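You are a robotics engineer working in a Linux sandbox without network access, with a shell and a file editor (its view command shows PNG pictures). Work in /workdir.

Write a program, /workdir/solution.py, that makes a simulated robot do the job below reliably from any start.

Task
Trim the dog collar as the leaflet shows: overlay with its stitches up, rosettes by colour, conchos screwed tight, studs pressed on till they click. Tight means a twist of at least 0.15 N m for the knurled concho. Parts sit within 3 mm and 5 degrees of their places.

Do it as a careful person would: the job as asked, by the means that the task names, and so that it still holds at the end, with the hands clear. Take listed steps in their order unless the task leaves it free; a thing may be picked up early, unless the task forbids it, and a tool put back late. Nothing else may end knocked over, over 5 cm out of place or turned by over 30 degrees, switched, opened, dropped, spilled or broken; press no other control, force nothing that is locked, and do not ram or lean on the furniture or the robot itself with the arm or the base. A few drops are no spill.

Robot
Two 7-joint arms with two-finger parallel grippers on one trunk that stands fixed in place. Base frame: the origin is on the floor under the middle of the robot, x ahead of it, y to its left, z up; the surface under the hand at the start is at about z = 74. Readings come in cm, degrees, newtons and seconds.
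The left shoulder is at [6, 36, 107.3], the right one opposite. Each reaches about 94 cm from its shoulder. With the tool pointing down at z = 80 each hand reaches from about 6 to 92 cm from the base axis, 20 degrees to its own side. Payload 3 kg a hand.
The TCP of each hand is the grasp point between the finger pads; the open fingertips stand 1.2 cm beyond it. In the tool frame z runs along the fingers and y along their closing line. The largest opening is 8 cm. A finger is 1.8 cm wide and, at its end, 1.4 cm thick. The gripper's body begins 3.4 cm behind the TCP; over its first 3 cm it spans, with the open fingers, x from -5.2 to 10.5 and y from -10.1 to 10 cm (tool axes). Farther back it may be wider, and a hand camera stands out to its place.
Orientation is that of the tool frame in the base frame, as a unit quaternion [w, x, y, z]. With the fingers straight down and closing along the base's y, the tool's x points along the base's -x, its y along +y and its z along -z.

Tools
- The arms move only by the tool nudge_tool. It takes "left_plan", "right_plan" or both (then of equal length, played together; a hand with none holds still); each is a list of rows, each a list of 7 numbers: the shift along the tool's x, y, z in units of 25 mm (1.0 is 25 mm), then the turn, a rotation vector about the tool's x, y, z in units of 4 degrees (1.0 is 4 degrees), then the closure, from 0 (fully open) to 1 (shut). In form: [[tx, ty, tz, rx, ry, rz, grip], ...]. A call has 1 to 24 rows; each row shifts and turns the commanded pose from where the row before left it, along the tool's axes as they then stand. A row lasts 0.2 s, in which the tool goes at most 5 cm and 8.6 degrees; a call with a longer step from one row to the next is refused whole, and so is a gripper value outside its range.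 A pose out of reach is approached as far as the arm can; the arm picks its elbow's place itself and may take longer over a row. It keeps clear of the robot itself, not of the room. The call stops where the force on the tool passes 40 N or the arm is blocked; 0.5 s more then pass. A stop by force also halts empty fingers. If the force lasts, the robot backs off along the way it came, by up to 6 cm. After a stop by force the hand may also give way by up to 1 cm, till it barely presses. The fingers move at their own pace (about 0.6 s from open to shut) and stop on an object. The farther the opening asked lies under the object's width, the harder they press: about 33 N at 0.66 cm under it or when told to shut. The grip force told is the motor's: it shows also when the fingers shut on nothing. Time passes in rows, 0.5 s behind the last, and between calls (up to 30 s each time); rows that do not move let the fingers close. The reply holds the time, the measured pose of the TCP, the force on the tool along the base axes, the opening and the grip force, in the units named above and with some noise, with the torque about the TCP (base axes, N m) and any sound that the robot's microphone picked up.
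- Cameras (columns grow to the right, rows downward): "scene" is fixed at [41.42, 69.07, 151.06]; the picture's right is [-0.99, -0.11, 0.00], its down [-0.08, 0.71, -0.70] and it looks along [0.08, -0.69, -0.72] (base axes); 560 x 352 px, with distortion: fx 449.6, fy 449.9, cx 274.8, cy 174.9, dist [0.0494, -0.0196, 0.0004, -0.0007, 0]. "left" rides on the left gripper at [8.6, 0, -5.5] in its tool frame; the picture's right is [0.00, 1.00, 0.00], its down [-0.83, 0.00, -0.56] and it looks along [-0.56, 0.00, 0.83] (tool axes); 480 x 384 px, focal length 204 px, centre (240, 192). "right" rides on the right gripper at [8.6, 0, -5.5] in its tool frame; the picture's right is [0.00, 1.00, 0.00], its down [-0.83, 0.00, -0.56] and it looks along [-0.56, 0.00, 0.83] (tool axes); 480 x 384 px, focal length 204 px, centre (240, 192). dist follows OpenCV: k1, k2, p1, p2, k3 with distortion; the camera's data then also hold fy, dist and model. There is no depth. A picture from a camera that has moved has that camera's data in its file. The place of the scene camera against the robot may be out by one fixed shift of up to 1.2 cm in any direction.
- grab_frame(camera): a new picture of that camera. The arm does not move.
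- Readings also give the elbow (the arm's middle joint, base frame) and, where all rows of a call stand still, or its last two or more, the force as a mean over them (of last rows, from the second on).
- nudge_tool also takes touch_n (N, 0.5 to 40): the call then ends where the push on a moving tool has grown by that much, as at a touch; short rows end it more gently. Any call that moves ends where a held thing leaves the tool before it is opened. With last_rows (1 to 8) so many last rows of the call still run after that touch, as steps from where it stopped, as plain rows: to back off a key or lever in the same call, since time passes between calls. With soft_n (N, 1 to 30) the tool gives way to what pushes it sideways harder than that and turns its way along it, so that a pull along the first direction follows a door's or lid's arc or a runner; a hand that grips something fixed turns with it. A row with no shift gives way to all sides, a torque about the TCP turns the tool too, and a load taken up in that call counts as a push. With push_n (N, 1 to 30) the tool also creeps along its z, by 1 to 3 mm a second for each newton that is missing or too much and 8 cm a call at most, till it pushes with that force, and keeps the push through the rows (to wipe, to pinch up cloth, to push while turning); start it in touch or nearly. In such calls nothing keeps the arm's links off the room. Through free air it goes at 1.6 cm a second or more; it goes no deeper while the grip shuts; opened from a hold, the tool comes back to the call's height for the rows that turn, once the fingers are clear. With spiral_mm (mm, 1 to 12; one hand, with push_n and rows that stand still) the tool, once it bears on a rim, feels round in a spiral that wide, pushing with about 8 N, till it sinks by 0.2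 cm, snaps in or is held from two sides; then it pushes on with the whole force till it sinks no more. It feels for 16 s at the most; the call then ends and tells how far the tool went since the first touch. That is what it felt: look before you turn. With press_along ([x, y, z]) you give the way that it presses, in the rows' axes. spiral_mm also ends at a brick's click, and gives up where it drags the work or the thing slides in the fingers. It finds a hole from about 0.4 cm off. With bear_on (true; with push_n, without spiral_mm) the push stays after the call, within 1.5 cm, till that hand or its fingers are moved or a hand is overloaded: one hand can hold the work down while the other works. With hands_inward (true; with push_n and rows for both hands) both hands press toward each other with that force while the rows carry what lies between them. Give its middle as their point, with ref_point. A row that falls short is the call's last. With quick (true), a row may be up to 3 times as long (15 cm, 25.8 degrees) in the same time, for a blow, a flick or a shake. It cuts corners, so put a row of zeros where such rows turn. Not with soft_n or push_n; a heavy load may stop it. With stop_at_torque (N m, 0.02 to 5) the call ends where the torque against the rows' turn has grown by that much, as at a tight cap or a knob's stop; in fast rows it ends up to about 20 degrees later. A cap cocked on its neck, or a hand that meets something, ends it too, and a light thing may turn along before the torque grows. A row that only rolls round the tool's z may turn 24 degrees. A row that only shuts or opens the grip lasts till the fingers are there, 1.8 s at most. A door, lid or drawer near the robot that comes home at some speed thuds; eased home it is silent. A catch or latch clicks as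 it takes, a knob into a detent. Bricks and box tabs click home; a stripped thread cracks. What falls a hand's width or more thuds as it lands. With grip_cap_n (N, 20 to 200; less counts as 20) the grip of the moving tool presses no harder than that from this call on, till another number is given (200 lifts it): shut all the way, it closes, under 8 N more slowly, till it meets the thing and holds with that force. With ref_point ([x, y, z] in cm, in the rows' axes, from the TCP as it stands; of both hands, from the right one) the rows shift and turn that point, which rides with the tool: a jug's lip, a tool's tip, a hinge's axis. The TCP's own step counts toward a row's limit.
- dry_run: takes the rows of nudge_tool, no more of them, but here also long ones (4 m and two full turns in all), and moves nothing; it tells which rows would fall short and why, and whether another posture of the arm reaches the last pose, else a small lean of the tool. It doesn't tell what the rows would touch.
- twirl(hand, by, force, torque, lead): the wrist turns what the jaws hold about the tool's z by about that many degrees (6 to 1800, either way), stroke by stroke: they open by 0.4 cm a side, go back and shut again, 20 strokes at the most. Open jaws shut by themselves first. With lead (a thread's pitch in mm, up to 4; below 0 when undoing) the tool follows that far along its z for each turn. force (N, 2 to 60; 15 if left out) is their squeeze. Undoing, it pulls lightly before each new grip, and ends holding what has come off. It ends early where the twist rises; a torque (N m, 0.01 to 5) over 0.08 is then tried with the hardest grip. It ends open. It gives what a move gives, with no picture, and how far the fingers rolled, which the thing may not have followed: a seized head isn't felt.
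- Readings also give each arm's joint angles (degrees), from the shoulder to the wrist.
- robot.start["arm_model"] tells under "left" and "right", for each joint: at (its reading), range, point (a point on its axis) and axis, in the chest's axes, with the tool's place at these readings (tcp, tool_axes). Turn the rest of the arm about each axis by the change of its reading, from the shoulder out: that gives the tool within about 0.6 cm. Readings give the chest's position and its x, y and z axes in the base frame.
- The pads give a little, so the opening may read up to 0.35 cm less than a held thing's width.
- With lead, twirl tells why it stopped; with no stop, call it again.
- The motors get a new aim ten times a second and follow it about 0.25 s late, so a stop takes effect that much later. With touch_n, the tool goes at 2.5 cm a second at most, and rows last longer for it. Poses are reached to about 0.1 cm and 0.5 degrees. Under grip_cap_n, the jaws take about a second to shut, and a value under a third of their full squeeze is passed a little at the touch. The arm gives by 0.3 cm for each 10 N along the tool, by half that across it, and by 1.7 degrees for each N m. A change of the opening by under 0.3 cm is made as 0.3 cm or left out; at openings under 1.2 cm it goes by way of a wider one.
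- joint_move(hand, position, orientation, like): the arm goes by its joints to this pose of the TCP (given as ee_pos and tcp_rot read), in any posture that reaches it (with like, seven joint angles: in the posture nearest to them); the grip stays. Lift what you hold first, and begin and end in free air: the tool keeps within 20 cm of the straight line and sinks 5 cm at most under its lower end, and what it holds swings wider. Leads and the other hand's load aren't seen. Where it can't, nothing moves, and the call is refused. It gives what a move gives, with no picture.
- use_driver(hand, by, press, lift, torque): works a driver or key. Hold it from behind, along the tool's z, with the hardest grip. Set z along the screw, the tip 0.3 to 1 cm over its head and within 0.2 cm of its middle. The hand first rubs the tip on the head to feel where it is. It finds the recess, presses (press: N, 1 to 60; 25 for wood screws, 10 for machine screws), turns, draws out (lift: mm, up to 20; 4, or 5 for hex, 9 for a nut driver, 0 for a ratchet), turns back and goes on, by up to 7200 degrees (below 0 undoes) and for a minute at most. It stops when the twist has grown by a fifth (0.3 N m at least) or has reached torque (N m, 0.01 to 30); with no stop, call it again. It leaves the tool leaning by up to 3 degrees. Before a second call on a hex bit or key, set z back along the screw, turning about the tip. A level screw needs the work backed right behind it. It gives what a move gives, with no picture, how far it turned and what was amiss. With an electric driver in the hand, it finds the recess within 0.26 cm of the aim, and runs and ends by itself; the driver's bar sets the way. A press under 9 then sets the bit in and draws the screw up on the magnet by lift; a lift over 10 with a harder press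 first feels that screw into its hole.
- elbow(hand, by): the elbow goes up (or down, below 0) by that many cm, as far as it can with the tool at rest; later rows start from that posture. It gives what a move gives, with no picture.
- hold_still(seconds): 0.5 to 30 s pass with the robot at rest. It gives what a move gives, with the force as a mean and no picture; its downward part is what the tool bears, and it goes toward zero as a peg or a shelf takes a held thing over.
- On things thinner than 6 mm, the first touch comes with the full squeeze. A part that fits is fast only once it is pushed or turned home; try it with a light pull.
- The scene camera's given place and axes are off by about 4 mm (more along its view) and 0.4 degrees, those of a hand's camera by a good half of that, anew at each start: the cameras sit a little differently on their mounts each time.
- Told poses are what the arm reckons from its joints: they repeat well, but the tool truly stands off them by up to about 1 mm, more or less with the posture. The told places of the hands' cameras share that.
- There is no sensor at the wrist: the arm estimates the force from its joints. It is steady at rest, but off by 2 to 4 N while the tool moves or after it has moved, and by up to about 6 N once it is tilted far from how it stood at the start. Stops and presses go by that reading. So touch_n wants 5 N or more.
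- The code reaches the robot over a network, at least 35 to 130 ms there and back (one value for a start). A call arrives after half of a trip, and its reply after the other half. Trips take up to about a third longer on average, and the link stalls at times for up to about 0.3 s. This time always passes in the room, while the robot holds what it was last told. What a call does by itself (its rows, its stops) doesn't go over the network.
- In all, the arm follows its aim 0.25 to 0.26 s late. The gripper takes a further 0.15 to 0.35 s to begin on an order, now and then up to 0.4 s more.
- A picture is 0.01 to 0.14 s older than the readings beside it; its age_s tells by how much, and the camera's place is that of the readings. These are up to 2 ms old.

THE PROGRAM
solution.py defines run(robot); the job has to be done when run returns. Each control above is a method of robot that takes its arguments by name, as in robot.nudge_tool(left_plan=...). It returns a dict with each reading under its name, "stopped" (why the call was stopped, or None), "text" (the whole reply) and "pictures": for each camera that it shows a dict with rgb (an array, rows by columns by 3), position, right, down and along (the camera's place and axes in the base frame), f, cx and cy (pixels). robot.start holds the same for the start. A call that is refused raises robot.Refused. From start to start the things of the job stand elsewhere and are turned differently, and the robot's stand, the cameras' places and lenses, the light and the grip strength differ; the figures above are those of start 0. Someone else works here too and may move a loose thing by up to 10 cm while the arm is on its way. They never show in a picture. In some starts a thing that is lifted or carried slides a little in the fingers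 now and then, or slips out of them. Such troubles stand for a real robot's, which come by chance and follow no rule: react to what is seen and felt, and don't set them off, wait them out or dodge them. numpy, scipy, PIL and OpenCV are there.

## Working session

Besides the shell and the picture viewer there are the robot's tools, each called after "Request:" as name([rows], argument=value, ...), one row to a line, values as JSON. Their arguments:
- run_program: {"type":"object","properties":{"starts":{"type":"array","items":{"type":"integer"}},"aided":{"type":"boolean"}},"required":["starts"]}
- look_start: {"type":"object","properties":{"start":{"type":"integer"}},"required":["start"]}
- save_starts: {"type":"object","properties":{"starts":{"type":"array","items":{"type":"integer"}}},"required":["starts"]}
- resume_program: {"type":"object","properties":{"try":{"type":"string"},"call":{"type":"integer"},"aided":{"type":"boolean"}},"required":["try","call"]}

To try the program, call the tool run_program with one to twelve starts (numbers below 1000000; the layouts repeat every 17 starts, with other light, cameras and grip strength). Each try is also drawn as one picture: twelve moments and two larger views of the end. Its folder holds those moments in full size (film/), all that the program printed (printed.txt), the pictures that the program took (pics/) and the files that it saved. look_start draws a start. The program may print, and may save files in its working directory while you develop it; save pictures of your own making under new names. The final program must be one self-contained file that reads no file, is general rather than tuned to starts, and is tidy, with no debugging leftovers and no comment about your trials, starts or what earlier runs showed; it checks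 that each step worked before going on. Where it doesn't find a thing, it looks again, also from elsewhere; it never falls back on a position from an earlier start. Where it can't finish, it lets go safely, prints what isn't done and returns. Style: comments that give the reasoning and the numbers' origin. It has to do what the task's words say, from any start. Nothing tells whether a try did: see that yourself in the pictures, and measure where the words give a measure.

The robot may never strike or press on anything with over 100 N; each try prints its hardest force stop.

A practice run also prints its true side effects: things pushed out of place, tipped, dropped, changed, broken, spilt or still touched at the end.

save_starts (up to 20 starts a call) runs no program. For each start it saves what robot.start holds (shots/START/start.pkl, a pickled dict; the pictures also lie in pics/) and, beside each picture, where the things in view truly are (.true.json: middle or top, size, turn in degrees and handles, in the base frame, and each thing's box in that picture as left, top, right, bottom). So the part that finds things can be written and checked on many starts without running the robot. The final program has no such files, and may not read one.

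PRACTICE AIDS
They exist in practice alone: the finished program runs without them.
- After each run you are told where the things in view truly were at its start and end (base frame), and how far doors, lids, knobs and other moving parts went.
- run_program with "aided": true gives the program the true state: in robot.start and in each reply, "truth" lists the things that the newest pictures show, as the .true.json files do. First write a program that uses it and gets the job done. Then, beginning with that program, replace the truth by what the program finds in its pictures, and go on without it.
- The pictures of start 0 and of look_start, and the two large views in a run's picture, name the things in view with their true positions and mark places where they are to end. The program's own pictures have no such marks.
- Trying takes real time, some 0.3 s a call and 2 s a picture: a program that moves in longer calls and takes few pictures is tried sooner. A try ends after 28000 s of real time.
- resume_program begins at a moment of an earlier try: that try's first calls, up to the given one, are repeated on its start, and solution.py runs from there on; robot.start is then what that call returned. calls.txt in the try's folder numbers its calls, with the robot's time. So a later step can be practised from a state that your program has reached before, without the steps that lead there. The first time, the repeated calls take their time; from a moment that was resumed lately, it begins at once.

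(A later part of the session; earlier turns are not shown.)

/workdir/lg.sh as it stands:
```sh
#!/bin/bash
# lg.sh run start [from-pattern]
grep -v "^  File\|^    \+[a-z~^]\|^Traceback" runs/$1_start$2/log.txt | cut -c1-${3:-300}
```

```bash
cd /workdir && for s in 102; do echo == $s; ./lg.sh 016 $s 210 | grep -v " loose \| cal \|colours" | head -100; done
```

```text
== 102
#94 t113 47:48 r pick [-0.03 -0.    0.68] [ 0.01  0.   -1.  ] yaw 90 pitch 0 w 2.52 40.7 j56 [-18.1, 49.6]
#102 t124 48:09 r thread True sunk 1.08 of 1.10 col
#106 t127 48:18 r overlay TRUE overlay  d=[-0.08 -0.04 -0.05] tilt 0 yaw -90.0
#125 t148 48:47 r inspect concho [36.19 18.41 74.7 ] tilt 180 hd -180 [1.2  1.   0.98 1.01 1.   0.88] TRUE knurled  d=[-0.09 -0.01  0.  ] tilt 180 yaw 6.0
#137 t162 49:05 r pick [ 0.04 -0.    1.09] [0.4  0.   0.92] yaw 15 pitch -24 w 2.25 41.7 j56 [-28.5, 10.8]
#145 t173 49:25 r put_down [43.6  16.54 76.09] pitch -24 j56 [-21.9, 18.9]
#166 t197 49:59 r inspect concho [43.67 16.66 76.1 ] tilt 180 hd -180 [1.14 0.81 0.87 0.92 1.26 0.91] TRUE knurled  d=[-0.07  0.04  0.  ] tilt 180 yaw -11.0
#179 t213 50:19 r pick [ 0.05 -0.    1.02] [0.41 0.   0.91] yaw 90 pitch -24 w 2.25 40.8 j56 [-17.2, 6.5]
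#187 t226 50:43 r put_down [43.65 16.55 76.63] pitch 52 j56 [17.0, 95.0]
#208 t250 51:18 r inspect concho [43.97 16.78 76.55] tilt 89 hd -177 [0.95 0.54 0.51 0.86 0.45 0.39] TRUE knurled  d=[-0.07  0.02 -0.05] tilt 90 yaw -88.0
   #220 nudge_tool t264 [43.85, 16.86, 78.62] F [-0.9, 1.8, -1.4] w 0.0 ['stopped in row 2 (right hand): the held thing left the tool; the commanded pose is now the measured one']
Once more: the concho slipped out of the fingers.
#245 t293 52:20 r inspect concho [37.41  7.24 75.27] tilt 47 hd 173 [0.73 0.49 0.48 0.7  0.76 0.63] TRUE knurled  d=[-0.01 -0.04 -0.07] tilt 45 yaw -47.0
#256 t306 52:36 r pick [-0.07 -0.    0.19] [ 0.73  0.   -0.69] yaw 0 pitch 0 w 2.28 41.1 j56 [1.3, 21.9]
#264 t318 53:07 r put_down [43.61  7.46 76.74] pitch 47 j56 [22.0, 81.1]
#275 t328 53:21 r inspect concho [43.58  7.56 76.1 ] tilt 0 hd 0 [1.11 0.53 0.48] TRUE knurled  d=[-0.08 -0.06  0.  ] tilt 0 yaw -36.0
#286 t338 53:34 r pick [-0.04  0.    0.72] [ 0.01 -0.   -1.  ] yaw 90 pitch 0 w 2.25 41.0 j56 [-17.3, 28.4]
#294 t349 53:52 r put_down [43.56  7.59 76.11] pitch 0 j56 [-15.6, 29.3]
#304 t356 54:02 r inspect concho [45.11 17.04 76.1 ] tilt 0 hd 0 [1.19 0.56 0.5 ] TRUE knurled  d=[-0.11 -0.04  0.  ] tilt 0 yaw -60.0
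#315 t367 54:15 r pick [-0.04  0.    0.72] [ 0.  0. -1.] yaw 90 pitch 0 w 2.18 40.8 j56 [-16.3, 38.3]
#323 t377 54:34 r put_down [43.55 17.97 76.08] pitch 0 j56 [-16.8, 38.4]
Once more: no stud lies where one was seen.
#359 t421 55:24 l inspect stud [46.66 -3.81 76.04] tilt 0 hd 0 [1.46 1.03 0.97] TRUE brass st d=[ 0.04  0.01 -0.04] tilt 0 yaw -57.0
#370 t431 55:39 l pick [-0.01 -0.    0.79] [ 0. -0. -1.] yaw -90 pitch 0 w 1.15 40.5 j56 [-19.8, 28.5]
#379 t442 56:04 l thread True sunk 0.37 of 0.40 col [-0.   -0.02  0.03] TRUE brass st d=[-0.02 -0.02 -0.02] tilt 0 yaw -60.0
#384 t446 56:11 l sat 5 0.08 TRUE brass st d=[0.05 0.04 0.11] tilt 0 yaw -59.0
   #391 nudge_tool t454 [57.11, 17.37, 78.65] F [-3.0, 1.4, 11.9] w 0.0 ['heard: snap']
#402 t463 56:42 l inspect stud [ 49.95 -11.51  76.04] tilt 0 hd 0 [1.38 1.07 0.97] TRUE brass st d=[ 0.05  0.01 -0.04] tilt 0 yaw 90.0
#413 t473 56:55 l pick [0.01 0.   0.75] [ 0.  0. -1.] yaw -90 pitch 0 w 1.2 41.0 j56 [-20.3, 37.2]
#422 t484 57:16 l thread True sunk 0.45 of 0.40 col [-0.01 -0.02  0.03] TRUE brass st d=[0.04 0.04 0.03] tilt 1 yaw 90.0
#427 t488 57:24 l sat 3 0.12 TRUE brass st d=[0.05 0.04 0.11] tilt 0 yaw 90.0
   #435 nudge_tool t497 [57.05, 11.02, 78.63] F [-1.7, 2.3, 13.0] w 0.0 ['heard: snap']
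Once more: no stud lies where one was seen.
#470 t533 58:35 l inspect stud [ 49.96 -16.53  76.04] tilt 0 hd 0 [1.43 1.02 1.05] TRUE brass st d=[ 0.04  0.03 -0.04] tilt 0 yaw 90.0
#481 t544 58:49 l pick [ 0.03 -0.    0.75] [-0. -0. -1.] yaw -90 pitch -0 w 1.18 40.6 j56 [-14.7, 40.9]
#490 t555 59:09 l thread True sunk 0.37 of 0.40 col [0.01 0.   0.02] TRUE brass st d=[ 0.04  0.   -0.1 ] tilt 1 yaw 89.0
#495 t558 59:14 l sat 1 0.10 TRUE brass st d=[0.05 0.04 0.11] tilt 0 yaw 90.0
   #504 nudge_tool t568 [57.07, 4.63, 78.65] F [-2.3, 2.0, 17.0] w 0.0 ['heard: snap']
#515 t578 59:52 l inspect stud [ 41.02 -22.11  76.04] tilt 0 hd 0 [1.5  1.07 1.03] TRUE brass st d=[ 0.08  0.01 -0.04] tilt 0 yaw 71.0
#526 t588 00:05 l pick [ 0.01 -0.    0.69] [-0.  0. -1.] yaw -90 pitch -0 w 1.13 40.8 j56 [-17.6, 40.2]
#535 t600 00:28 l thread True sunk 0.39 of 0.40 col [0.01 0.03 0.02] TRUE brass st d=[0.06 0.06 0.02] tilt 0 yaw 71.0
#540 t603 00:34 l sat -1 0.14 TRUE brass st d=[0.05 0.04 0.11] tilt 0 yaw 70.0
   #548 nudge_tool t612 [57.12, -1.74, 78.64] F [-3.6, 2.9, 12.9] w 0.0 ['heard: snap']
#559 t621 01:05 l inspect stud [39.26 -5.44 76.04] tilt 0 hd 0 [1.37 0.95 0.88] TRUE brass st d=[ 0.04  0.04 -0.04] tilt 0 yaw 14.0
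#570 t632 01:14 l pick [-0.04  0.    0.8 ] [-0.01 -0.   -1.  ] yaw -90 pitch -0 w 1.13 41.0 j56 [-18.3, 23.5]
#579 t642 01:35 l thread True sunk 0.46 of 0.40 col [0.03 0.02 0.01] TRUE brass st d=[0.08 0.11 0.08] tilt 1 yaw 18.0
#584 t646 01:43 l sat -3 None TRUE brass st d=[0.05 0.04 0.11] tilt 0 yaw 17.0
Once more: the stud doesn't sit on its post.
#598 t661 02:04 l inspect stud [ 38.85 -16.83  76.04] tilt 0 hd 0 [1.47 0.91 1.25] TRUE brass st d=[18.15  8.73  0.86] tilt 0 yaw 17.0
#609 t672 02:17 l pick [0.   0.   0.73] [ 0. -0. -1.] yaw -90 pitch 0 w 1.2 40.9 j56 [-19.3, 33.9]
   #619 nudge_tool t698 [56.68, -8.39, 78.84] F [0.0, 0.5, 5.9] w 1.2 ['the left tool went since the first touch: [-0.37, -0.28, 0.07]']
#619 t698 03:48 l thread False sunk -0.74 of 0.40 col [0.02 0.04 0.03] TRUE brass st d=[ 0.01  0.01 -2.5 ] tilt 0 yaw 17.0
Once more: the stud doesn't go on its post.
#628 t709 04:00 l put_down [49.48 -9.01 76.  ] pitch -0 j56 [-18.8, 34.4]
#642 t725 04:13 l inspect stud [49.46 -8.99 76.04] tilt 0 hd 0 [1.43 1.11 0.97] TRUE brass st d=[7.44 0.89 0.86] tilt 0 yaw 43.0
#653 t735 04:22 l pick [-0.03  0.    0.71] [ 0.  0. -1.] yaw -90 pitch 0 w 1.2 40.4 j56 [-20.3, 34.4]
   #663 nudge_tool t757 [56.84, -7.22, 78.76] F [-2.0, -0.1, 6.2] w 1.2 ['the left tool went since the first touch: [-0.19, 0.97, -0.02]']
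#663 t757 05:21 l thread False sunk -0.70 of 0.40 col [-0.03 -0.01  0.01] TRUE brass st d=[-0.13 -0.   -2.5 ] tilt 0 yaw 43.0
Once more: the stud doesn't go on its post.
#672 t767 05:36 l put_down [49.44 -7.53 76.04] pitch -0 j56 [-20.3, 33.4]
#686 t783 05:54 l inspect stud [49.4  -7.57 76.04] tilt 0 hd 0 [1.46 1.09 1.01] TRUE brass st d=[ 7.6  -0.43  0.86] tilt 0 yaw 43.0
#697 t793 06:05 l pick [-0.   -0.    0.66] [ 0.01 -0.   -1.  ] yaw -90 pitch 0 w 1.2 41.2 j56 [-21.6, 34.0]
   #707 nudge_tool t819 [57.15, -7.4, 78.78] F [0.7, 0.0, 5.6] w 1.2 ['the left tool went since the first touch: [0.14, 0.71, 0.04]']
#707 t819 07:35 l thread False sunk -0.76 of 0.40 col [-0.02  0.11  0.01] TRUE brass st d=[ 0.05  0.07 -2.4 ] tilt 0 yaw 43.0
Once more: the stud doesn't go on its post.
#716 t830 07:54 l put_down [49.43 -7.65 76.02] pitch 0 j56 [-21.9, 34.2]
#730 t846 08:15 l inspect stud [49.41 -7.69 76.04] tilt 0 hd 0 [1.44 1.11 1.02] TRUE brass st d=[ 7.59 -0.41  0.86] tilt 0 yaw 6.0
#741 t857 08:27 l pick [-0.02  0.    0.7 ] [ 0. -0. -1.] yaw -90 pitch 0 w 1.2 41.3 j56 [-22.3, 34.0]
   #751 nudge_tool t877 [56.08, -8.51, 78.75] F [1.1, 1.5, 6.6] w 1.2 ['the left tool went since the first touch: [-1.04, -0.35, -0.03]']
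#751 t877 09:41 l thread False sunk -0.69 of 0.40 col [ 0.05 -0.    0.02] TRUE brass st d=[ 0.02  0.06 -2.5 ] tilt 0 yaw 6.0
Once more: the stud doesn't go on its post.
#760 t888 09:59 l put_down [49.42 -9.03 76.02] pitch 0 j56 [-22.1, 35.2]
#774 t905 10:19 l inspect stud [49.42 -9.04 76.04] tilt 0 hd 0 [1.41 1.06 1.02] TRUE brass st d=[7.48 0.94 0.86] tilt 0 yaw 25.0
#785 t916 10:32 l pick [-0.04  0.    0.71] [-0. -0. -1.] yaw -90 pitch -0 w 1.2 40.9 j56 [-22.7, 35.1]
   #795 nudge_tool t942 [56.57, -8.25, 78.8] F [2.4, -2.4, 5.9] w 1.2 ['the left tool went since the first touch: [-0.47, -0.1, 0.07]']
#795 t942 12:14 l thread False sunk -0.72 of 0.40 col [-0.01 -0.01  0.03] TRUE brass st d=[-0.05  0.1  -2.37] tilt 0 yaw 25.0
Once more: the stud doesn't go on its post.
#804 t953 12:36 l put_down [49.48 -7.53 76.  ] pitch 0 j56 [-22.6, 34.4]
#818 t969 12:57 l inspect stud [49.46 -7.53 76.04] tilt 0 hd 0 [1.48 1.07 1.03] TRUE brass st d=[ 7.54 -0.57  0.86] tilt 0 yaw 49.0
#829 t979 13:10 l pick [-0.04 -0.    0.8 ] [-0.  0. -1.] yaw -90 pitch -0 w 1.18 40.9 j56 [-23.6, 33.4]
   #839 nudge_tool t1005 [56.83, -7.82, 78.94] F [-2.8, -1.3, 5.2] w 1.18 ['the left tool went since the first touch: [-0.17, 0.35, 0.07]']
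#839 t1005 15:02 l thread False sunk -0.79 of 0.40 col [-0.04  0.02  0.  ] TRUE brass st d=[ 0.11  0.08 -2.52] tilt 0 yaw 49.0
Once more: the stud doesn't go on its post.
#848 t1017 15:25 l put_down [49.45 -7.62 76.05] pitch -0 j56 [-22.6, 34.3]
#862 t1032 15:45 l inspect stud [49.44 -7.56 76.04] tilt 0 hd 0 [1.45 1.06 1.02] TRUE brass st d=[ 7.56 -0.44  0.86] tilt 0 yaw 81.0
#873 t1042 15:57 l pick [0.06 0.   0.7 ] [ 0.  0. -1.] yaw -90 pitch 0 w 1.19 41.2 j56 [-23.8, 33.8]
   #883 nudge_tool t1064 [56.24, -8.18, 78.78] F [0.1, -3.6, 5.9] w 1.19 ['the left tool went since the first touch: [-0.83, -0.04, 0.04]']
#883 t1064 17:17 l thread False sunk -0.73 of 0.40 col [0.   0.08 0.  ] TRUE brass st d=[ 0.15  0.09 -2.35] tilt 0 yaw 81.0
Once more: the stud doesn't go on its post.
#892 t1075 17:39 l put_down [49.48 -7.61 76.  ] pitch -0 j56 [-23.3, 34.1]
#906 t1091 18:00 l inspect stud [49.46 -7.59 76.04] tilt 0 hd 0 [1.39 1.1  0.99] TRUE brass st d=[ 7.54 -0.51  0.86] tilt 0 yaw 110.0
#917 t1101 18:14 l pick [-0.02  0.    0.69] [ 0. -0. -1.] yaw -90 pitch 0 w 1.2 41.2 j56 [-23.5, 34.3]
   #927 nudge_tool t1127 [56.95, -8.24, 78.76] F [3.6, -0.5, 6.1] w 1.19 ['the left tool went since the first touch: [-0.13, -0.08, 0.04]']
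#927 t1127 19:55 l thread False sunk -0.73 of 0.40 col [-0.03 -0.01 -0.01] TRUE brass st d=[ 0.09  0.07 -2.42] tilt 0 yaw 110.0
Once more: the stud doesn't go on its post.
#936 t1139 20:30 l put_down [49.5  -7.63 75.97] pitch 0 j56 [-23.6, 34.3]
#950 t1154 20:50 l inspect stud [49.48 -7.66 76.04] tilt 0 hd 0 [1.48 1.1  1.  ] TRUE brass st d=[ 7.42 -0.44  0.86] tilt 0 yaw 143.0
#961 t1165 21:03 l pick [0.01 0.   0.77] [ 0.  0. -1.] yaw -90 pitch 0 w 1.18 41.7 j56 [-23.8, 34.2]
   #971 nudge_tool t1192 [56.81, -8.37, 78.89] F [4.0, -1.8, 5.6] w 1.16 ['the left tool went since the first touch: [-0.21, -0.21, 0.07]']
#971 t1192 22:25 l thread False sunk -0.73 of 0.40 col [-0.02  0.06  0.04] TRUE brass st d=[-0.11  0.01 -2.48] tilt 0 yaw 143.0
```

```bash
cd /workdir && ls && wc -l src/*.py && cat src/10_head.py src/20_view.py src/30_shape.py
```

```text
base0.py
build.sh
cal.pkl
dat.py
dev_log.py
dev_tail.py
devv.py
ed.py
exp1.py
lg.sh
mont.py
pics
q1.py
rd.py
rows.pkl
runs
shots
solution.py
src
src_v14
start0
t_b.py
t_cal.py
t_f.py
t_j.py
t_k.py
t_k2.py
t_l.py
t_o.py
t_p.py
t_s.py
t_x.py
view
vis.py
x_reach.py
xa.py
   82 src/10_head.py
   82 src/20_view.py
  135 src/30_shape.py
  120 src/40_collar.py
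   76 src/42_overlay.py
   95 src/45_survey.py
   35 src/47_leaflet.py
  196 src/50_arm.py
   89 src/60_grasp.py
  221 src/70_job.py
  248 src/75_job.py
   12 src/80_run.py
 1391 total
"""Trim the dog collar: overlay, rosettes, conchos, studs, in the leaflet's order.

The holes leave under a millimetre of play on the posts, while the hand cameras are told up to
4 mm wrong. So each hand first calibrates its camera on the collar's stitches, and from then on
measures every part, and the post it goes on, from close by just before it acts.

Lengths are in cm, angles in degrees, forces in N. Poses are 4 x 4 matrices in the base frame.
The collar's own frame lies on its top face at the middle post, with y towards the buckle.
"""
from collections import namedtuple
from functools import cache
from itertools import islice, product

import cv2
import numpy as np
from scipy.optimize import least_squares
from scipy.spatial.transform import Rotation

# ---------------------------------------------------------------- the kit, measured from pictures
TABLE_Z = 74.0                  # from the task; each hand refines it by touching the board
BOARD_THICK = 1.4
BOARD_X, BOARD_Y = (-18.5, 15.5), (-36.0, 36.0)      # its edges in the collar's frame
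TABLE_X = -22.5                 # the table's near edge, likewise
COLLAR_THICK = 0.45
RAIL_X, RAIL_Y = (2.05, 3.05), (-24.6, 18.9)         # the two wooden rails of the jig
JIG = (-3.05, 3.05), (-30.0, 29.5)                   # with its end stops
LEAFLET_X = 18.0                # the leaflet's foot behind the board; it leans back from there
POST_PITCH = 3.2                # posts -5 to 5; the even ones are tall and threaded
TALL_POSTS, SHORT_POSTS = (-4, -2, 0, 2, 4), (5, 3, 1, -1, -3, -5)
TALL_POST, SHORT_POST = 1.35, 0.85                   # heights over the collar
OVERLAY_SIZE = (2.6, 35.0, 0.3)

# Two dashed seams at x = +-offset, from y = first to last; a dash has its middle at y = phase.
Seams = namedtuple("Seams", "offset first last pitch phase")
COLLAR_SEAMS = Seams(1.627, -25.0, 19.5, 0.502, -0.175)
OVERLAY_SEAMS = Seams(1.02, -17.0, 17.0, 0.503, 0.03)

UP = np.array([0.0, 0.0, 1.0])


# ---------------------------------------------------------------- poses
def turn(rotvec):
    return Rotation.from_rotvec(np.radians(rotvec)).as_matrix()


def pose(place, axes=np.eye(3)):
    result = np.eye(4)
    result[:3, :3], result[:3, 3] = axes, place
    return result


def moved(frame, change):
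    """The frame shifted by change[:3] and turned by change[3:], both in its own axes."""
    return frame @ pose(change[:3], turn(change[3:]))


def apply(frame, points):
    return np.asarray(points, float) @ frame[:3, :3].T + frame[:3, 3]


def unit(vector):
    return vector / (np.linalg.norm(vector, axis=-1, keepdims=True) + 1e-9)


def heading(direction):
    return np.degrees(np.arctan2(direction[1], direction[0]))


def angle_between(a, b):
    return np.degrees(np.arccos(np.clip(unit(a) @ unit(b), -1, 1)))


def grid(*steps):
    """All combinations of the given values, one to a row."""
    return np.stack(np.meshgrid(*steps, indexing="ij"), -1).reshape(-1, len(steps)).astype(float)


def span(reach, step):
    count = round(reach / step)
    return np.arange(-count, count + 1) * step


# ---------------------------------------------------------------- pictures
class View:
    """A hand camera's picture, with the tool's pose and the correction of the camera's place."""

    def __init__(self, picture, tool, opening, correction):
        self.rgb = picture["rgb"].astype(np.float32)
        self.focal = picture["f"]
        self.middle = np.array([picture["cx"], picture["cy"]]) - 0.5      # told from the pixels' corner
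        axes = np.column_stack([picture[name] for name in ("right", "down", "along")])
        self.told = pose(picture["position"], axes)
        self.tool = tool
        self.correct(correction)
        self.clear = self._clear_of_hand(opening)
        self._fields = {}

    def correct(self, correction):
        self.camera = moved(self.told, correction)
        self.eye = self.camera[:3, 3]

    def depth(self, points):
        return np.maximum((np.asarray(points) - self.eye) @ self.camera[:3, 2], 0.1)

    def project(self, points):
        across = (np.asarray(points) - self.eye) @ self.camera[:3, :2]
        return self.middle + self.focal * across / self.depth(points)[..., None]

    def on_level(self, pixel, z):
        """Where the ray through a pixel meets the level z."""
        ray = self.camera[:3, :3] @ np.append((pixel - self.middle) / self.focal, 1)
        return self.eye + ray * (z - self.eye[2]) / ray[2]

    @staticmethod
    def read(image, pixels):
        """Values between the pixels; zero outside the picture."""
        flat = np.reshape(pixels, (-1, 2)).astype(np.float32)
        width = 1024                                  # cv2.remap takes only maps of a limited side
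        padded = np.pad(flat, ((0, -len(flat) % width), (0, 0))).reshape(-1, width, 2)
        values = cv2.remap(image, padded, None, cv2.INTER_LINEAR).reshape(-1, *image.shape[2:])
        return values[:len(flat)].reshape(*np.shape(pixels)[:-1], *image.shape[2:])

    def sample(self, image, points):
        return self.read(image, self.project(points))

    def shows(self, points):
        return self.sample(self.clear, points) > 0.99

    def _clear_of_hand(self, opening):
        """1 where the picture shows the room, 0 on the fingers and the gripper's body."""
        clear = np.ones(self.rgb.shape[:2], np.float32)
        clear[364:] = 0
        # Sections through a finger: tool z, half width, inner and outer face beyond the opening.
        sections = [(1.25, 0.95, 0, 1.5), (-1.0, 1.0, 0, 1.7), (-3.4, 1.3, 0.5, 3.2)]
        for side, (a, b) in product((-1, 1), zip(sections, sections[1:])):
            corners = [(x, side * (opening / 2 + y), z) for z, half, *faces in (a, b)
                       for x in (-half, half) for y in faces]
            hull = cv2.convexHull(self.project(apply(self.tool, corners)).round().astype(np.int32))
            cv2.fillConvexPoly(clear, hull, 0)
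        return cv2.erode(clear, np.ones((3, 3)))

    def edge_field(self, blur):
        """Each pixel's edge direction as (cos, sin) of twice its angle, so that it has no sign.

        Dividing by the contrast nearby makes faint and glaring edges count alike. Shiny parts
        need that: they are brighter than their ground in one place and darker in the next.
        """
        if not self._fields:
            image = cv2.GaussianBlur(np.log(self.rgb + 25), (0, 0), 0.8)
            dy, dx = np.gradient(image, axis=(0, 1))
            field = np.dstack([(dx * dx - dy * dy).sum(-1), 2 * (dx * dy).sum(-1)])
            energy = (dx * dx + dy * dy).sum(-1)
            grain = 4 * np.median(energy)
            self._fields[0] = field * (self.clear / (cv2.GaussianBlur(energy, (0, 0), 2.5) + grain))[..., None]
        if blur not in self._fields:
            self._fields[blur] = cv2.GaussianBlur(self._fields[0], (0, 0), blur)
        return self._fields[blur]


def warmth(rgb):
    """Red against blue: high for wood, brass and the overlay, near zero for board and collar."""
    return (rgb[..., 0] - rgb[..., 2]) / (rgb.sum(-1) + 60)


# ---------------------------------------------------------------- round parts
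class Shape:
    """A turned part as a mesh whose edges are matched to the edges in pictures.

    The profile runs as (radius, height, sharp) from the middle of the underside to the middle of
    the top. A mesh edge shows where it is sharp and faces the camera, or is part of the outline.
    """

    def __init__(self, profile, fluted=(), sides=24):
        self.radius = max(r for r, _, _ in profile)
        self.height = max(h for _, h, _ in profile)
        wall = [h for r, h, _ in profile if r == self.radius]
        self.waist = np.mean(wall) - self.height / 2          # the middle of the wall, where it is gripped
        self.corners = np.array([(r, h - self.height / 2) for r, h, _ in profile])
        angles = np.arange(sides) * 2 * np.pi / sides
        half = np.pi / sides

        def ring(r, h, offset=0.0):
            return np.column_stack([r * np.cos(angles + offset), r * np.sin(angles + offset), np.full(sides, h)])

        steps = np.diff([p[:2] for p in profile], axis=0)
        normals = unit(np.column_stack([steps[:, 1], -steps[:, 0]]))
        edges = []            # rows of: middle, extent, the two faces' normals, weight if no outline
        for i, (r, h, sharp) in enumerate(profile[1:-1]):
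            edges.append((ring(r, h), ring(2 * half * r, 0, np.pi / 2), ring(*normals[i]), ring(*normals[i + 1]), sharp))
        for i, (step, normal) in enumerate(zip(steps, normals)):
            count = int(np.ceil(np.hypot(*step) / 0.3)) if step[1] else 0
            for k in range(count):
                r, h = profile[i][:2] + step * (k + 0.5) / count
                edges.append((ring(r, h), ring(*step / count), ring(*normal, -half), ring(*normal, half),
                              FLUTE_WEIGHT * (i in fluted)))
        self.middles, self.extents, self.faces_a, self.faces_b = (np.vstack([e[k] for e in edges]) for k in range(4))
        self.middles[:, 2] -= self.height / 2
        self.weights = np.repeat([e[4] for e in edges], sides)

    def underside(self, axis):
        """How far the lowest point lies below the centre."""
        return (self.corners @ (np.hypot(axis[0], axis[1]), -axis[2])).max()

    def edges(self, view, centre, axis):
        """The edges that show: their pixels, their lengths, and their directions as in edge_field."""
        first = unit(np.cross(axis, UP if abs(axis[2]) < 0.9 else (1, 0, 0)))
        axes = np.array([first, np.cross(axis, first), axis])
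        to_eye = axes @ (view.eye - centre) - self.middles
        front_a, front_b = (self.faces_a * to_eye).sum(1) > 0, (self.faces_b * to_eye).sum(1) > 0
        weights = np.where(front_a != front_b, 1.0, self.weights * front_a)
        shown = weights > 0
        points = centre + self.middles[shown] @ axes
        pixels = view.project(points)
        extents = view.project(points + 0.01 * self.extents[shown] @ axes) - pixels
        normal = np.arctan2(extents[:, 0], -extents[:, 1])
        lengths = 100 * np.hypot(*extents.T) * weights[shown] * view.depth(centre) / view.focal
        return pixels, lengths, np.column_stack([np.cos(2 * normal), np.sin(2 * normal)])

    def match(self, view, centre, axis, shifts, blur):
        """For each shift of the part, the length of its edges that the picture bears out."""
        pixels, lengths, ways = self.edges(view, centre, axis)
        # Small shifts only move and scale the part's picture.
        scales = view.depth(centre) / view.depth(centre + shifts)
        shifted = view.project(centre + shifts)[:, None] + scales[:, None, None] * (pixels - view.project(centre))
        field = view.read(view.edge_field(blur), shifted)
        return field.reshape(len(shifts), -1) @ (lengths[:, None] * ways).ravel(), lengths.sum()


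FLUTE_WEIGHT = 0.25             # only some flutes catch the light
CONCHO = Shape([(0, 0, 0), (0.27, 0, 1), (1.16, 0, 1), (1.16, 0.9, 1), (0.32, 1.3, 1), (0, 1.3, 0)], fluted=(2, 3))
STUD = Shape([(0, 0, 0), (0.24, 0, 1), (0.655, 0, 1), (0.655, 0.72, 1), (0.35, 1.04, 0), (0.12, 1.2, 0), (0, 1.2, 0)])
ROSETTE = Shape([(0, 0, 0), (0.28, 0, 1), (1.74, 0, 1), (1.74, 0.4, 0.6), (0.28, 0.4, 1), (0, 0.4, 0)])

Found = namedtuple("Found", "centre axis score")


def directions(tilts, step):
    return [turn(h * UP) @ turn((0, tilt, 0)) @ UP for tilt in tilts
            for h in (np.arange(0, 360, step) if tilt % 180 else [0])]


def best_shift(shape, views, centre, axis, shifts, blur):
    """The best of the shifts. Each cm of edge that the part should show costs a little."""
    matches = [shape.match(view, centre, axis, shifts, blur) for view in views]
    scores = sum(found - 0.3 * length for found, length in matches) / len(views)
    return Found(centre + shifts[scores.argmax()], axis, scores.max())


def refine(shape, views, part, turning=True):
    """Narrow a rough match down to about 0.2 mm and 2 degrees."""
    for step, blur, lean in ((0.08, 1.5, 10), (0.05, 1.0, 6), (0.03, 0.7, 4), (0.015, 0.7, 2)):
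        shifts = grid(*[span(2 * step, step)] * 3)
        part = best_shift(shape, views, part.centre, part.axis, shifts, blur)
        for _ in range(3 * turning):
            side = unit(np.cross(part.axis, (0.3, 0.5, 0.4)))
            leaned = [turn(lean * turn(h * part.axis) @ side) @ part.axis for h in range(0, 360, 60)]
            other = max((best_shift(shape, views, part.centre, a, shifts, blur) for a in leaned), key=lambda f: f.score)
            if other.score <= part.score:
                break
            part = other
    return part


def locate(shape, views, guess, ground, reach=1.5):
    """The part near the guess, however it lies. The first view looks down on it."""
    def gap(centres, axis):
        return centres[..., 2] - shape.underside(axis) - ground(centres)

    flat = grid(span(reach, 0.12), span(reach, 0.12), [0])
    rough = []
    for axis in directions((0, 25, 50, 70, 90, 115, 150, 180), 24):
        centre = best_shift(shape, views[:1], guess, axis, flat, 2.0).centre
        ray = (centre - views[0].eye) / (centre - views[0].eye)[2]
        shifts = (span(2.4, 0.12)[:, None, None] * ray + grid(span(0.12, 0.12), span(0.12, 0.12), [0])).reshape(-1, 3)
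        rough.append(best_shift(shape, views, centre, axis, shifts[gap(centre + shifts, axis) > -0.2], 2.0))
    # Nearly every part lies flat, and a slight tilt can always fit some noise: it must do clearly better.
    level = [refine(shape, views, f, turning=False) for f in (rough[0], rough[-1])]
    tilted = [refine(shape, views, f) for f in sorted(rough, key=lambda f: -f.score)[:5]]
    # The wall's edges fit as well with the part end for end, so that is always tried too.
    best = max(tilted, key=lambda f: f.score)
    tilted.append(refine(shape, views, Found(best.centre + 2 * shape.waist * best.axis, -best.axis, 0)))
    options = [(f.score, f) for f in level] + [(0.85 * f.score, f) for f in tilted]
    return max(options, key=lambda o: o[0] - 100 * (gap(o[1].centre, o[1].axis) < -0.3))[1]


def likeness(shape, view, part, share=0.5):
    """How well a view bears out the part's edges, in the worse share of the sectors that show.

    A straight edge or a corner of the board fits a part well too, but only on one or two sides.
    """
    pixels, lengths, ways = shape.edges(view, part.centre, part.axis)
    lengths = lengths * (view.read(view.clear, pixels) > 0.99)
    found = lengths * (view.read(view.edge_field(0.7), pixels) * ways).sum(1)
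    sectors = (heading((pixels - view.project(part.centre)).T) // 45).astype(int) % 8
    found, lengths = (np.bincount(sectors, values, 8) for values in (found, lengths))
    shown = lengths > 0.3 * shape.radius
    return np.sort(found[shown] / lengths[shown])[:int(share * shown.sum())].mean() if shown.sum() > 2 else 0.0
```

```bash
cd /workdir && cat src/40_collar.py src/42_overlay.py src/45_survey.py
```

```text
# ---------------------------------------------------------------- the collar and the overlay
def find_jig(view):
    """The collar's rough frame, from the two pale rails that flank it; None if they don't show."""
    cell, top = 0.25, TABLE_Z + BOARD_THICK + COLLAR_THICK
    xs, ys = np.arange(25, 95, cell), np.arange(-50, 50, cell)
    points = grid(xs, ys, [top]).reshape(len(xs), len(ys), 3)
    plan = np.clip(view.sample(warmth(view.rgb) * view.clear, points), -0.1, 0.2)
    offsets = grid(span(20, cell), span(32, cell), [0]).reshape(161, -1, 3)
    best = (0.05, None)                               # the rails give 0.12 and more
    for yaw in span(25, 1):
        local = offsets @ turn(yaw * UP)
        x, y = abs(local[..., 0]), local[..., 1]
        rails = (x > RAIL_X[0]) & (x < RAIL_X[1]) & (y > RAIL_Y[0]) & (y < RAIL_Y[1])
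        around = (x < RAIL_X[1] + 1.5) & (y > RAIL_Y[0] - 3) & (y < RAIL_Y[1] + 3) & ~rails
        score = cv2.filter2D(plan, -1, rails / rails.sum() - around / around.sum(), borderType=cv2.BORDER_CONSTANT)
        if score.max() > best[0]:
            best = (score.max(), pose(points.reshape(-1, 3)[score.argmax()], turn(yaw * UP)))
    return best[1]


def post_marks(view, collar):
    """Tall posts near the camera: their middles in the collar's frame, and their pixels."""
    middles, pixels = [], []
    shifts = grid(span(0.9, 0.05), span(1.4, 0.05), [0])
    warm = cv2.GaussianBlur(warmth(view.rgb), (0, 0), 1.0)
    for post in TALL_POSTS:
        line = grid([0], [post * POST_PITCH], np.linspace(0, TALL_POST, 7))
        points = apply(collar, line + shifts[:, None])
        if view.depth(points[len(points) // 2, 3]) > 18 or view.shows(points).mean() < 0.9:
            continue
        brass = view.sample(warm, points).mean(1)
        # Rails are warm too, but unlike a post they stay so along the collar.
        along = 0.7 * collar[:3, 1]
        brass -= np.maximum(view.sample(warm, points + along).mean(1), view.sample(warm, points - along).mean(1))
        if brass.max() > 0.04:
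            middles.append(line[3])
            pixels.append(view.project(points[brass > 0.6 * brass.max(), 3].mean(0)))
    return np.reshape(middles, (-1, 3)), np.reshape(pixels, (-1, 2))


def stitch_marks(view, strap, seams, reach=0.3):
    """Points on a strap's seams in its own frame, and the pixels where the picture has them.

    Only a seam varies with the stitches' pitch. So across the strap it lies where that wave is
    strongest, and the wave's phase tells its place along the strap, to within one stitch.
    """
    middles = grid([-seams.offset, seams.offset], np.arange(seams.first + 0.7, seams.last - 0.7, 0.8), [0])
    scale = view.project(apply(strap, middles + (0, seams.pitch, 0))) - view.project(apply(strap, middles))
    middles = middles[(np.hypot(*scale.T) > 5) & view.shows(apply(strap, middles))]
    across, along = span(reach, 0.025), span(1.5 * seams.pitch, seams.pitch / 12)
    points = apply(strap, middles[:, None] + grid(across, along, [0])).reshape(-1, len(across), len(along), 3)
    window = np.hanning(len(along)) / np.hanning(len(along)).sum()
    patch = view.sample(view.rgb[..., 1:].mean(-1), points)
    patch -= (patch @ window)[..., None]
    wave = patch @ (window * np.exp(-2j * np.pi * along / seams.pitch))
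    power = abs(wave) ** 2
    weight = np.maximum(power - 0.4 * power.max(1, keepdims=True), 0) + 1e-9
    weight /= weight.sum(1, keepdims=True)
    purity = 2 * (weight * power).sum(1) / ((weight * (patch ** 2 @ window)).sum(1) + 4)
    phase = (weight * wave).sum(1) * np.exp(-2j * np.pi * (middles[:, 1] - seams.phase) / seams.pitch)
    offsets = np.column_stack([weight @ across, -np.angle(phase) / (2 * np.pi) * seams.pitch, np.zeros(len(middles))])
    good = (purity > 0.65) & (weight[:, [0, -1]].sum(1) < 0.02) & view.shows(points).all((1, 2))
    return middles[good], view.project(apply(strap, middles + offsets))[good]


def fit(misses, leeway, noise):
    """Parameters that make the misses (in pixels) small, each held near zero by its leeway.

    Returns them with the share of marks that fit. Marks that are far off count less and less.
    """
    leeway = np.array(leeway, float)

    def residuals(scaled, weights):
        return np.append(weights[:, None] * misses(scaled * leeway) / noise, scaled)

    scaled, weights = np.zeros(len(leeway)), np.ones(len(misses(0 * leeway)))
    for softness in (8, 4, 2, 2, 2):
        scaled = least_squares(residuals, scaled, args=(weights,), method="lm").x
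        distances = np.linalg.norm(misses(scaled * leeway), axis=1) / noise
        weights = 1 / np.sqrt(1 + (distances / softness) ** 2)
    return scaled * leeway, np.mean(distances < 3) if len(distances) else 0.0


def calibrate(views, collar):
    """The camera's correction and the collar's frame that make all views agree; None if none do.

    The collar's height is taken as known. The posts come first, since the stitches repeat every
    5 mm and so can only refine a place that is right to 2 mm.
    """
    correction = np.zeros(6)
    for by_posts in (True, True, False, False):
        marks = [post_marks(v, collar) if by_posts else stitch_marks(v, collar, COLLAR_SEAMS) for v in views]

        def misses(change):
            frame = moved(collar, change[:6])
            rows = []
            for view, (points, pixels), stray in zip(views, marks, change[12:].reshape(-1, 3)):
                view.correct(change[6:12])
                rows.append(view.project(apply(frame, points) + stray) - pixels)
            return np.vstack(rows)

        # Leeway of the collar, of the camera, and of each view for the arm's own small errors.
        leeway = [1, 1, 0.001, 0.2, 0.2, 2] + [0.3] * 6 + [0.02] * 3 * len(views)
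        change, share = fit(misses, leeway, 1.0 if by_posts else 0.4)
        count = len(misses(change))
        collar, correction = moved(collar, change[:6]), change[6:12]
    return (correction, collar) if share > 0.7 and count > 8 * len(views) else None


def finger_middle(view):
    """Where the shut fingers meet, along the tool's y: their black pads lie evenly about it."""
    ys = span(1.5, 0.01)
    points = apply(view.tool, grid([0.6], ys, np.linspace(0, 0.9, 10))).reshape(len(ys), -1, 3)
    slope = np.gradient(np.log(view.sample(view.rgb, points).mean((1, 2)) + 10))
    widths = np.arange(70, 100)                       # each pad shows about 0.85 cm wide
    middles = np.arange(-30, 31) + len(ys) // 2
    even = [np.maximum(-slope[i - widths], 0) @ np.maximum(slope[i + widths], 0) for i in middles]
    return ys[middles[np.argmax(even)]]


def track_seams(view, strap, seams):
    """A strap's frame from its stitches, if the given one is right to about 2 mm; else None."""
    # The collar lies flat in its jig, where it can shift by a mm. The overlay may hang askew.
    leeway = [0.2, 0.2, 0.05, 0.1, 0.1, 0.4] if seams is COLLAR_SEAMS else [0.2, 0.2, 0.1, 0.4, 0.1, 0.4]
    for _ in range(2):
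        points, pixels = stitch_marks(view, strap, seams)
        change, share = fit(lambda c: view.project(apply(moved(strap, c), points)) - pixels, leeway, 0.4)
        strap = moved(strap, change)
    return strap if len(points) >= 5 and share > 0.6 else None


def logs_of(rgb, white):
    """Red and blue against green, and lightness, as logs and against the grey board."""
    logs = np.log((rgb + 8) / (white + 8))
    return np.stack([logs[..., 0] - logs[..., 1], logs[..., 2] - logs[..., 1], logs.mean(-1)], -1)


def is_orange(logs):
    """The overlay gives about 0.55 and -0.55; wood and brass are less red, red leather is bluer."""
    return (logs[..., 0] > 0.38) & (logs[..., 1] < -0.25)


def find_overlay(view, bench):
    """The overlay's rough frame, on its top face; None unless its whole length shows."""
    cell = 0.1
    xs, ys = np.arange(BOARD_X[0] - 4, BOARD_X[1] + 1.5, cell), np.arange(*BOARD_Y, cell)
    points = apply(bench.collar, grid(xs, ys, [0.6])).reshape(len(xs), len(ys), 3)
    orange = is_orange(logs_of(view.sample(view.rgb, points), bench.white(view))) & view.shows(points)
    orange = cv2.morphologyEx(orange.astype(np.uint8), cv2.MORPH_CLOSE, np.ones((5, 5)))
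    count, labels = cv2.connectedComponents(cv2.morphologyEx(orange, cv2.MORPH_OPEN, np.ones((11, 11))))
    if count < 2:
        return None
    strap = points[labels == 1 + np.bincount(labels.ravel())[1:].argmax()]
    middle = strap.mean(0)
    along = np.linalg.eigh(np.cov(strap.T))[1][:, -1]
    along *= np.sign(along @ bench.collar[:3, 1])
    ends = np.percentile((strap - middle) @ along, (0.3, 99.7))
    if abs(ends[1] - ends[0] - OVERLAY_SIZE[1]) > 2.5:
        return None
    return pose(middle + ends.mean() * along, turn((heading(along) - 90) * UP))


def hole_marks(view, strap, reach):
    """The overlay's holes in its own frame, and the pixels where the picture has them."""
    holes, pixels = [], []
    shifts = grid(span(reach, 0.04), span(reach, 0.04), [0])
    circle = np.array(directions([90], 45))
    red = np.log(view.rgb[..., 0] + 25)
    for hole in grid([0], np.arange(-5, 6) * POST_PITCH, [0]):
        places = hole + shifts
        if view.depth(apply(strap, hole)) > 20 or view.shows(apply(strap, places)).mean() < 0.6:
            continue
        inside, around = (view.sample(red, apply(strap, places[:, None] + r * circle)) for r in (0.13, 0.45))
        # Capped, so that the hole's wall counts as much as the darker ground seen through it.
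        darker = np.minimum(np.percentile(around, 25, axis=1)[:, None] - inside, 0.35).mean(1)
        darker *= view.shows(apply(strap, places))
        near = np.linalg.norm(places - places[darker.argmax()], axis=1) < 0.3
        weight = np.maximum(darker - 0.5 * darker.max(), 0) * near
        if darker.max() > 0.12:
            holes.append(hole)
            pixels.append(view.project(apply(strap, weight @ places / weight.sum())))
    return np.reshape(holes, (-1, 3)), np.reshape(pixels, (-1, 2))


def track_overlay(view, strap):
    """The overlay's frame, if the given one is right to about a cm and its stitches are up; else None.

    The holes find it. They read half a mm too near the camera, so the stitches have the last word.
    """
    for reach in (1.2, 0.5, 0.3):
        holes, pixels = hole_marks(view, strap, reach)
        change, share = fit(lambda c: view.project(apply(moved(strap, c), holes)) - pixels, [1, 1, 0.5, 2, 0.1, 4], 0.6)
        strap = moved(strap, change)
    return track_seams(view, strap, OVERLAY_SEAMS) if share * len(holes) >= 4 else None


# ---------------------------------------------------------------- finding the loose parts
# Each kind's colour is a range of log(red / green), log(blue / green) and log lightness, all
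# against the grey board: what the parts showed under different cameras, widened.
Kind = namedtuple("Kind", "shape low high")
KINDS = {
    "teal rosette": Kind(ROSETTE, (-2.0, -0.12, -1.2), (-0.5, 0.25, 0.4)),
    "red rosette": Kind(ROSETTE, (0.55, -0.25, -1.3), (1.6, 0.2, 0.2)),
    "cream rosette": Kind(ROSETTE, (-0.05, -0.28, -0.1), (0.19, -0.02, 1.3)),
    "concho": Kind(CONCHO, (-0.13, -0.15, -0.7), (0.14, 0.1, 1.2)),
    "stud": Kind(STUD, (0.0, -1.2, -1.3), (0.45, -0.17, 0.25)),
}
Loose = namedtuple("Loose", "kind centre likeness")


class Bench:
    """The board and the table under it, placed by the collar's frame."""

    def __init__(self, collar):
        self.collar = collar
        self.top = collar[2, 3] - COLLAR_THICK

    def at(self, x, y, height=0.0):
        """The point so far from the middle post and so high over the board."""
        return np.append(apply(self.collar, (x, y, 0))[:2], self.top + height)

    def local(self, points):
        return (np.asarray(points) - self.collar[:3, 3]) @ self.collar[:3, :3]

    def within(self, points, xs, ys, margin=0.0):
        x, y, _ = np.moveaxis(self.local(points), -1, 0)
        return (x > xs[0] - margin) & (x < xs[1] + margin) & (y > ys[0] - margin) & (y < ys[1] + margin)

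    def ground(self, points, margin=-0.3):
        return self.top - BOARD_THICK * ~self.within(points, BOARD_X, BOARD_Y, margin)

    def hides(self, view, centre):
        """Whether the board stands between the camera and the foot of a part on the table."""
        foot = np.append(centre[:2], self.ground(centre, 0))
        return foot[2] < self.top and self.within(view.on_level(view.project(foot), self.top), BOARD_X, BOARD_Y)

    def white(self, view, near=None):
        """The grey board's colour in this view: it tells the camera's colour cast and exposure.

        Glare and the arm's shadow change it from place to place, so it can be taken near a point.
        """
        points = apply(self.collar, grid(np.r_[-17:-4, 4:11], np.arange(-34, 35), [-COLLAR_THICK]))
        points = points[view.shows(points)]
        if near is not None:
            points = points[np.argsort(np.linalg.norm(points - near, axis=1))[:100]]
        return np.median(view.sample(view.rgb, points), axis=0) if len(points) > 10 else np.median(view.rgb, (0, 1))


def blobs(view, bench, radius):
    """Places where edges run all ways within the radius; the straight edges of the board don't."""
    cell = 0.1
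    xs, ys = np.arange(BOARD_X[0] - 6, BOARD_X[1] + 4, cell), np.arange(BOARD_Y[0] - 5, BOARD_Y[1] + 5, cell)
    points = apply(bench.collar, grid(xs, ys, [0.3])).reshape(len(xs), len(ys), 3)
    plan = cv2.GaussianBlur(view.sample(np.log(view.rgb + 25), points), (0, 0), 1.0)
    rays = unit(points - view.eye)
    usable = cv2.erode((view.shows(points) & (rays[..., 2] < -0.55)).astype(np.float32), np.ones((7, 7)))
    dx, dy = np.gradient(plan, axis=(0, 1))
    soften = usable / np.sqrt((dx * dx + dy * dy).sum(-1) + 0.03 ** 2)
    xx, xy, yy = (cv2.GaussianBlur(p.sum(-1) * soften, (0, 0), 0.7 * radius / cell) for p in (dx * dx, dx * dy, dy * dy))
    weaker = xx + yy - np.hypot(xx - yy, 2 * xy)
    peaks = (weaker == cv2.dilate(weaker, np.ones((15, 15)))) & (weaker * usable > 0.03)     # parts give 0.05 and more
    return points[peaks]


def has_colour(view, bench, name, centres):
    """For each of these neighbouring centres, whether the view has this kind's colour about it."""
    kind = KINDS[name]
    rings = centres[:, None] + 0.6 * kind.shape.radius * np.array(directions([90], 30))
    colours = logs_of(view.sample(view.rgb, rings), bench.white(view, centres.mean(0)))
    # Leather is evenly coloured; metal only on the whole, between its highlights.
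    low, high = np.percentile(colours, (10, 90) if kind.shape is ROSETTE else (50, 50), axis=1)
    return np.all((low > kind.low) & (high < kind.high), axis=-1)


def spot(view, bench):
    """The parts that a view from above shows, to within about half a cm."""
    seen = []
    near, nearer = grid(span(1.6, 0.16), span(1.6, 0.16), [0]), grid(span(0.12, 0.04), span(0.12, 0.04), [0])
    for shape in (ROSETTE, CONCHO, STUD):
        axes = directions([0, 30] if shape is ROSETTE else [0, 50, 90, 180], 45)
        for blob in blobs(view, bench, shape.radius):
            blob = view.on_level(view.project(blob), bench.ground(blob) + 0.7)
            for name in (name for name in KINDS if KINDS[name].shape is shape):
                shifts = near[has_colour(view, bench, name, blob + near)]
                if len(shifts) > 5:
                    rough = sorted((best_shift(shape, [view], blob, axis, shifts, 1.0) for axis in axes), key=lambda f: -f.score)
                    parts = [best_shift(shape, [view], part.centre, part.axis, nearer, 0.7) for part in rough[:4]]
                    seen.append(max((Loose(name, p.centre, likeness(shape, view, p)) for p in parts), key=lambda p: p.likeness))
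    return seen
```

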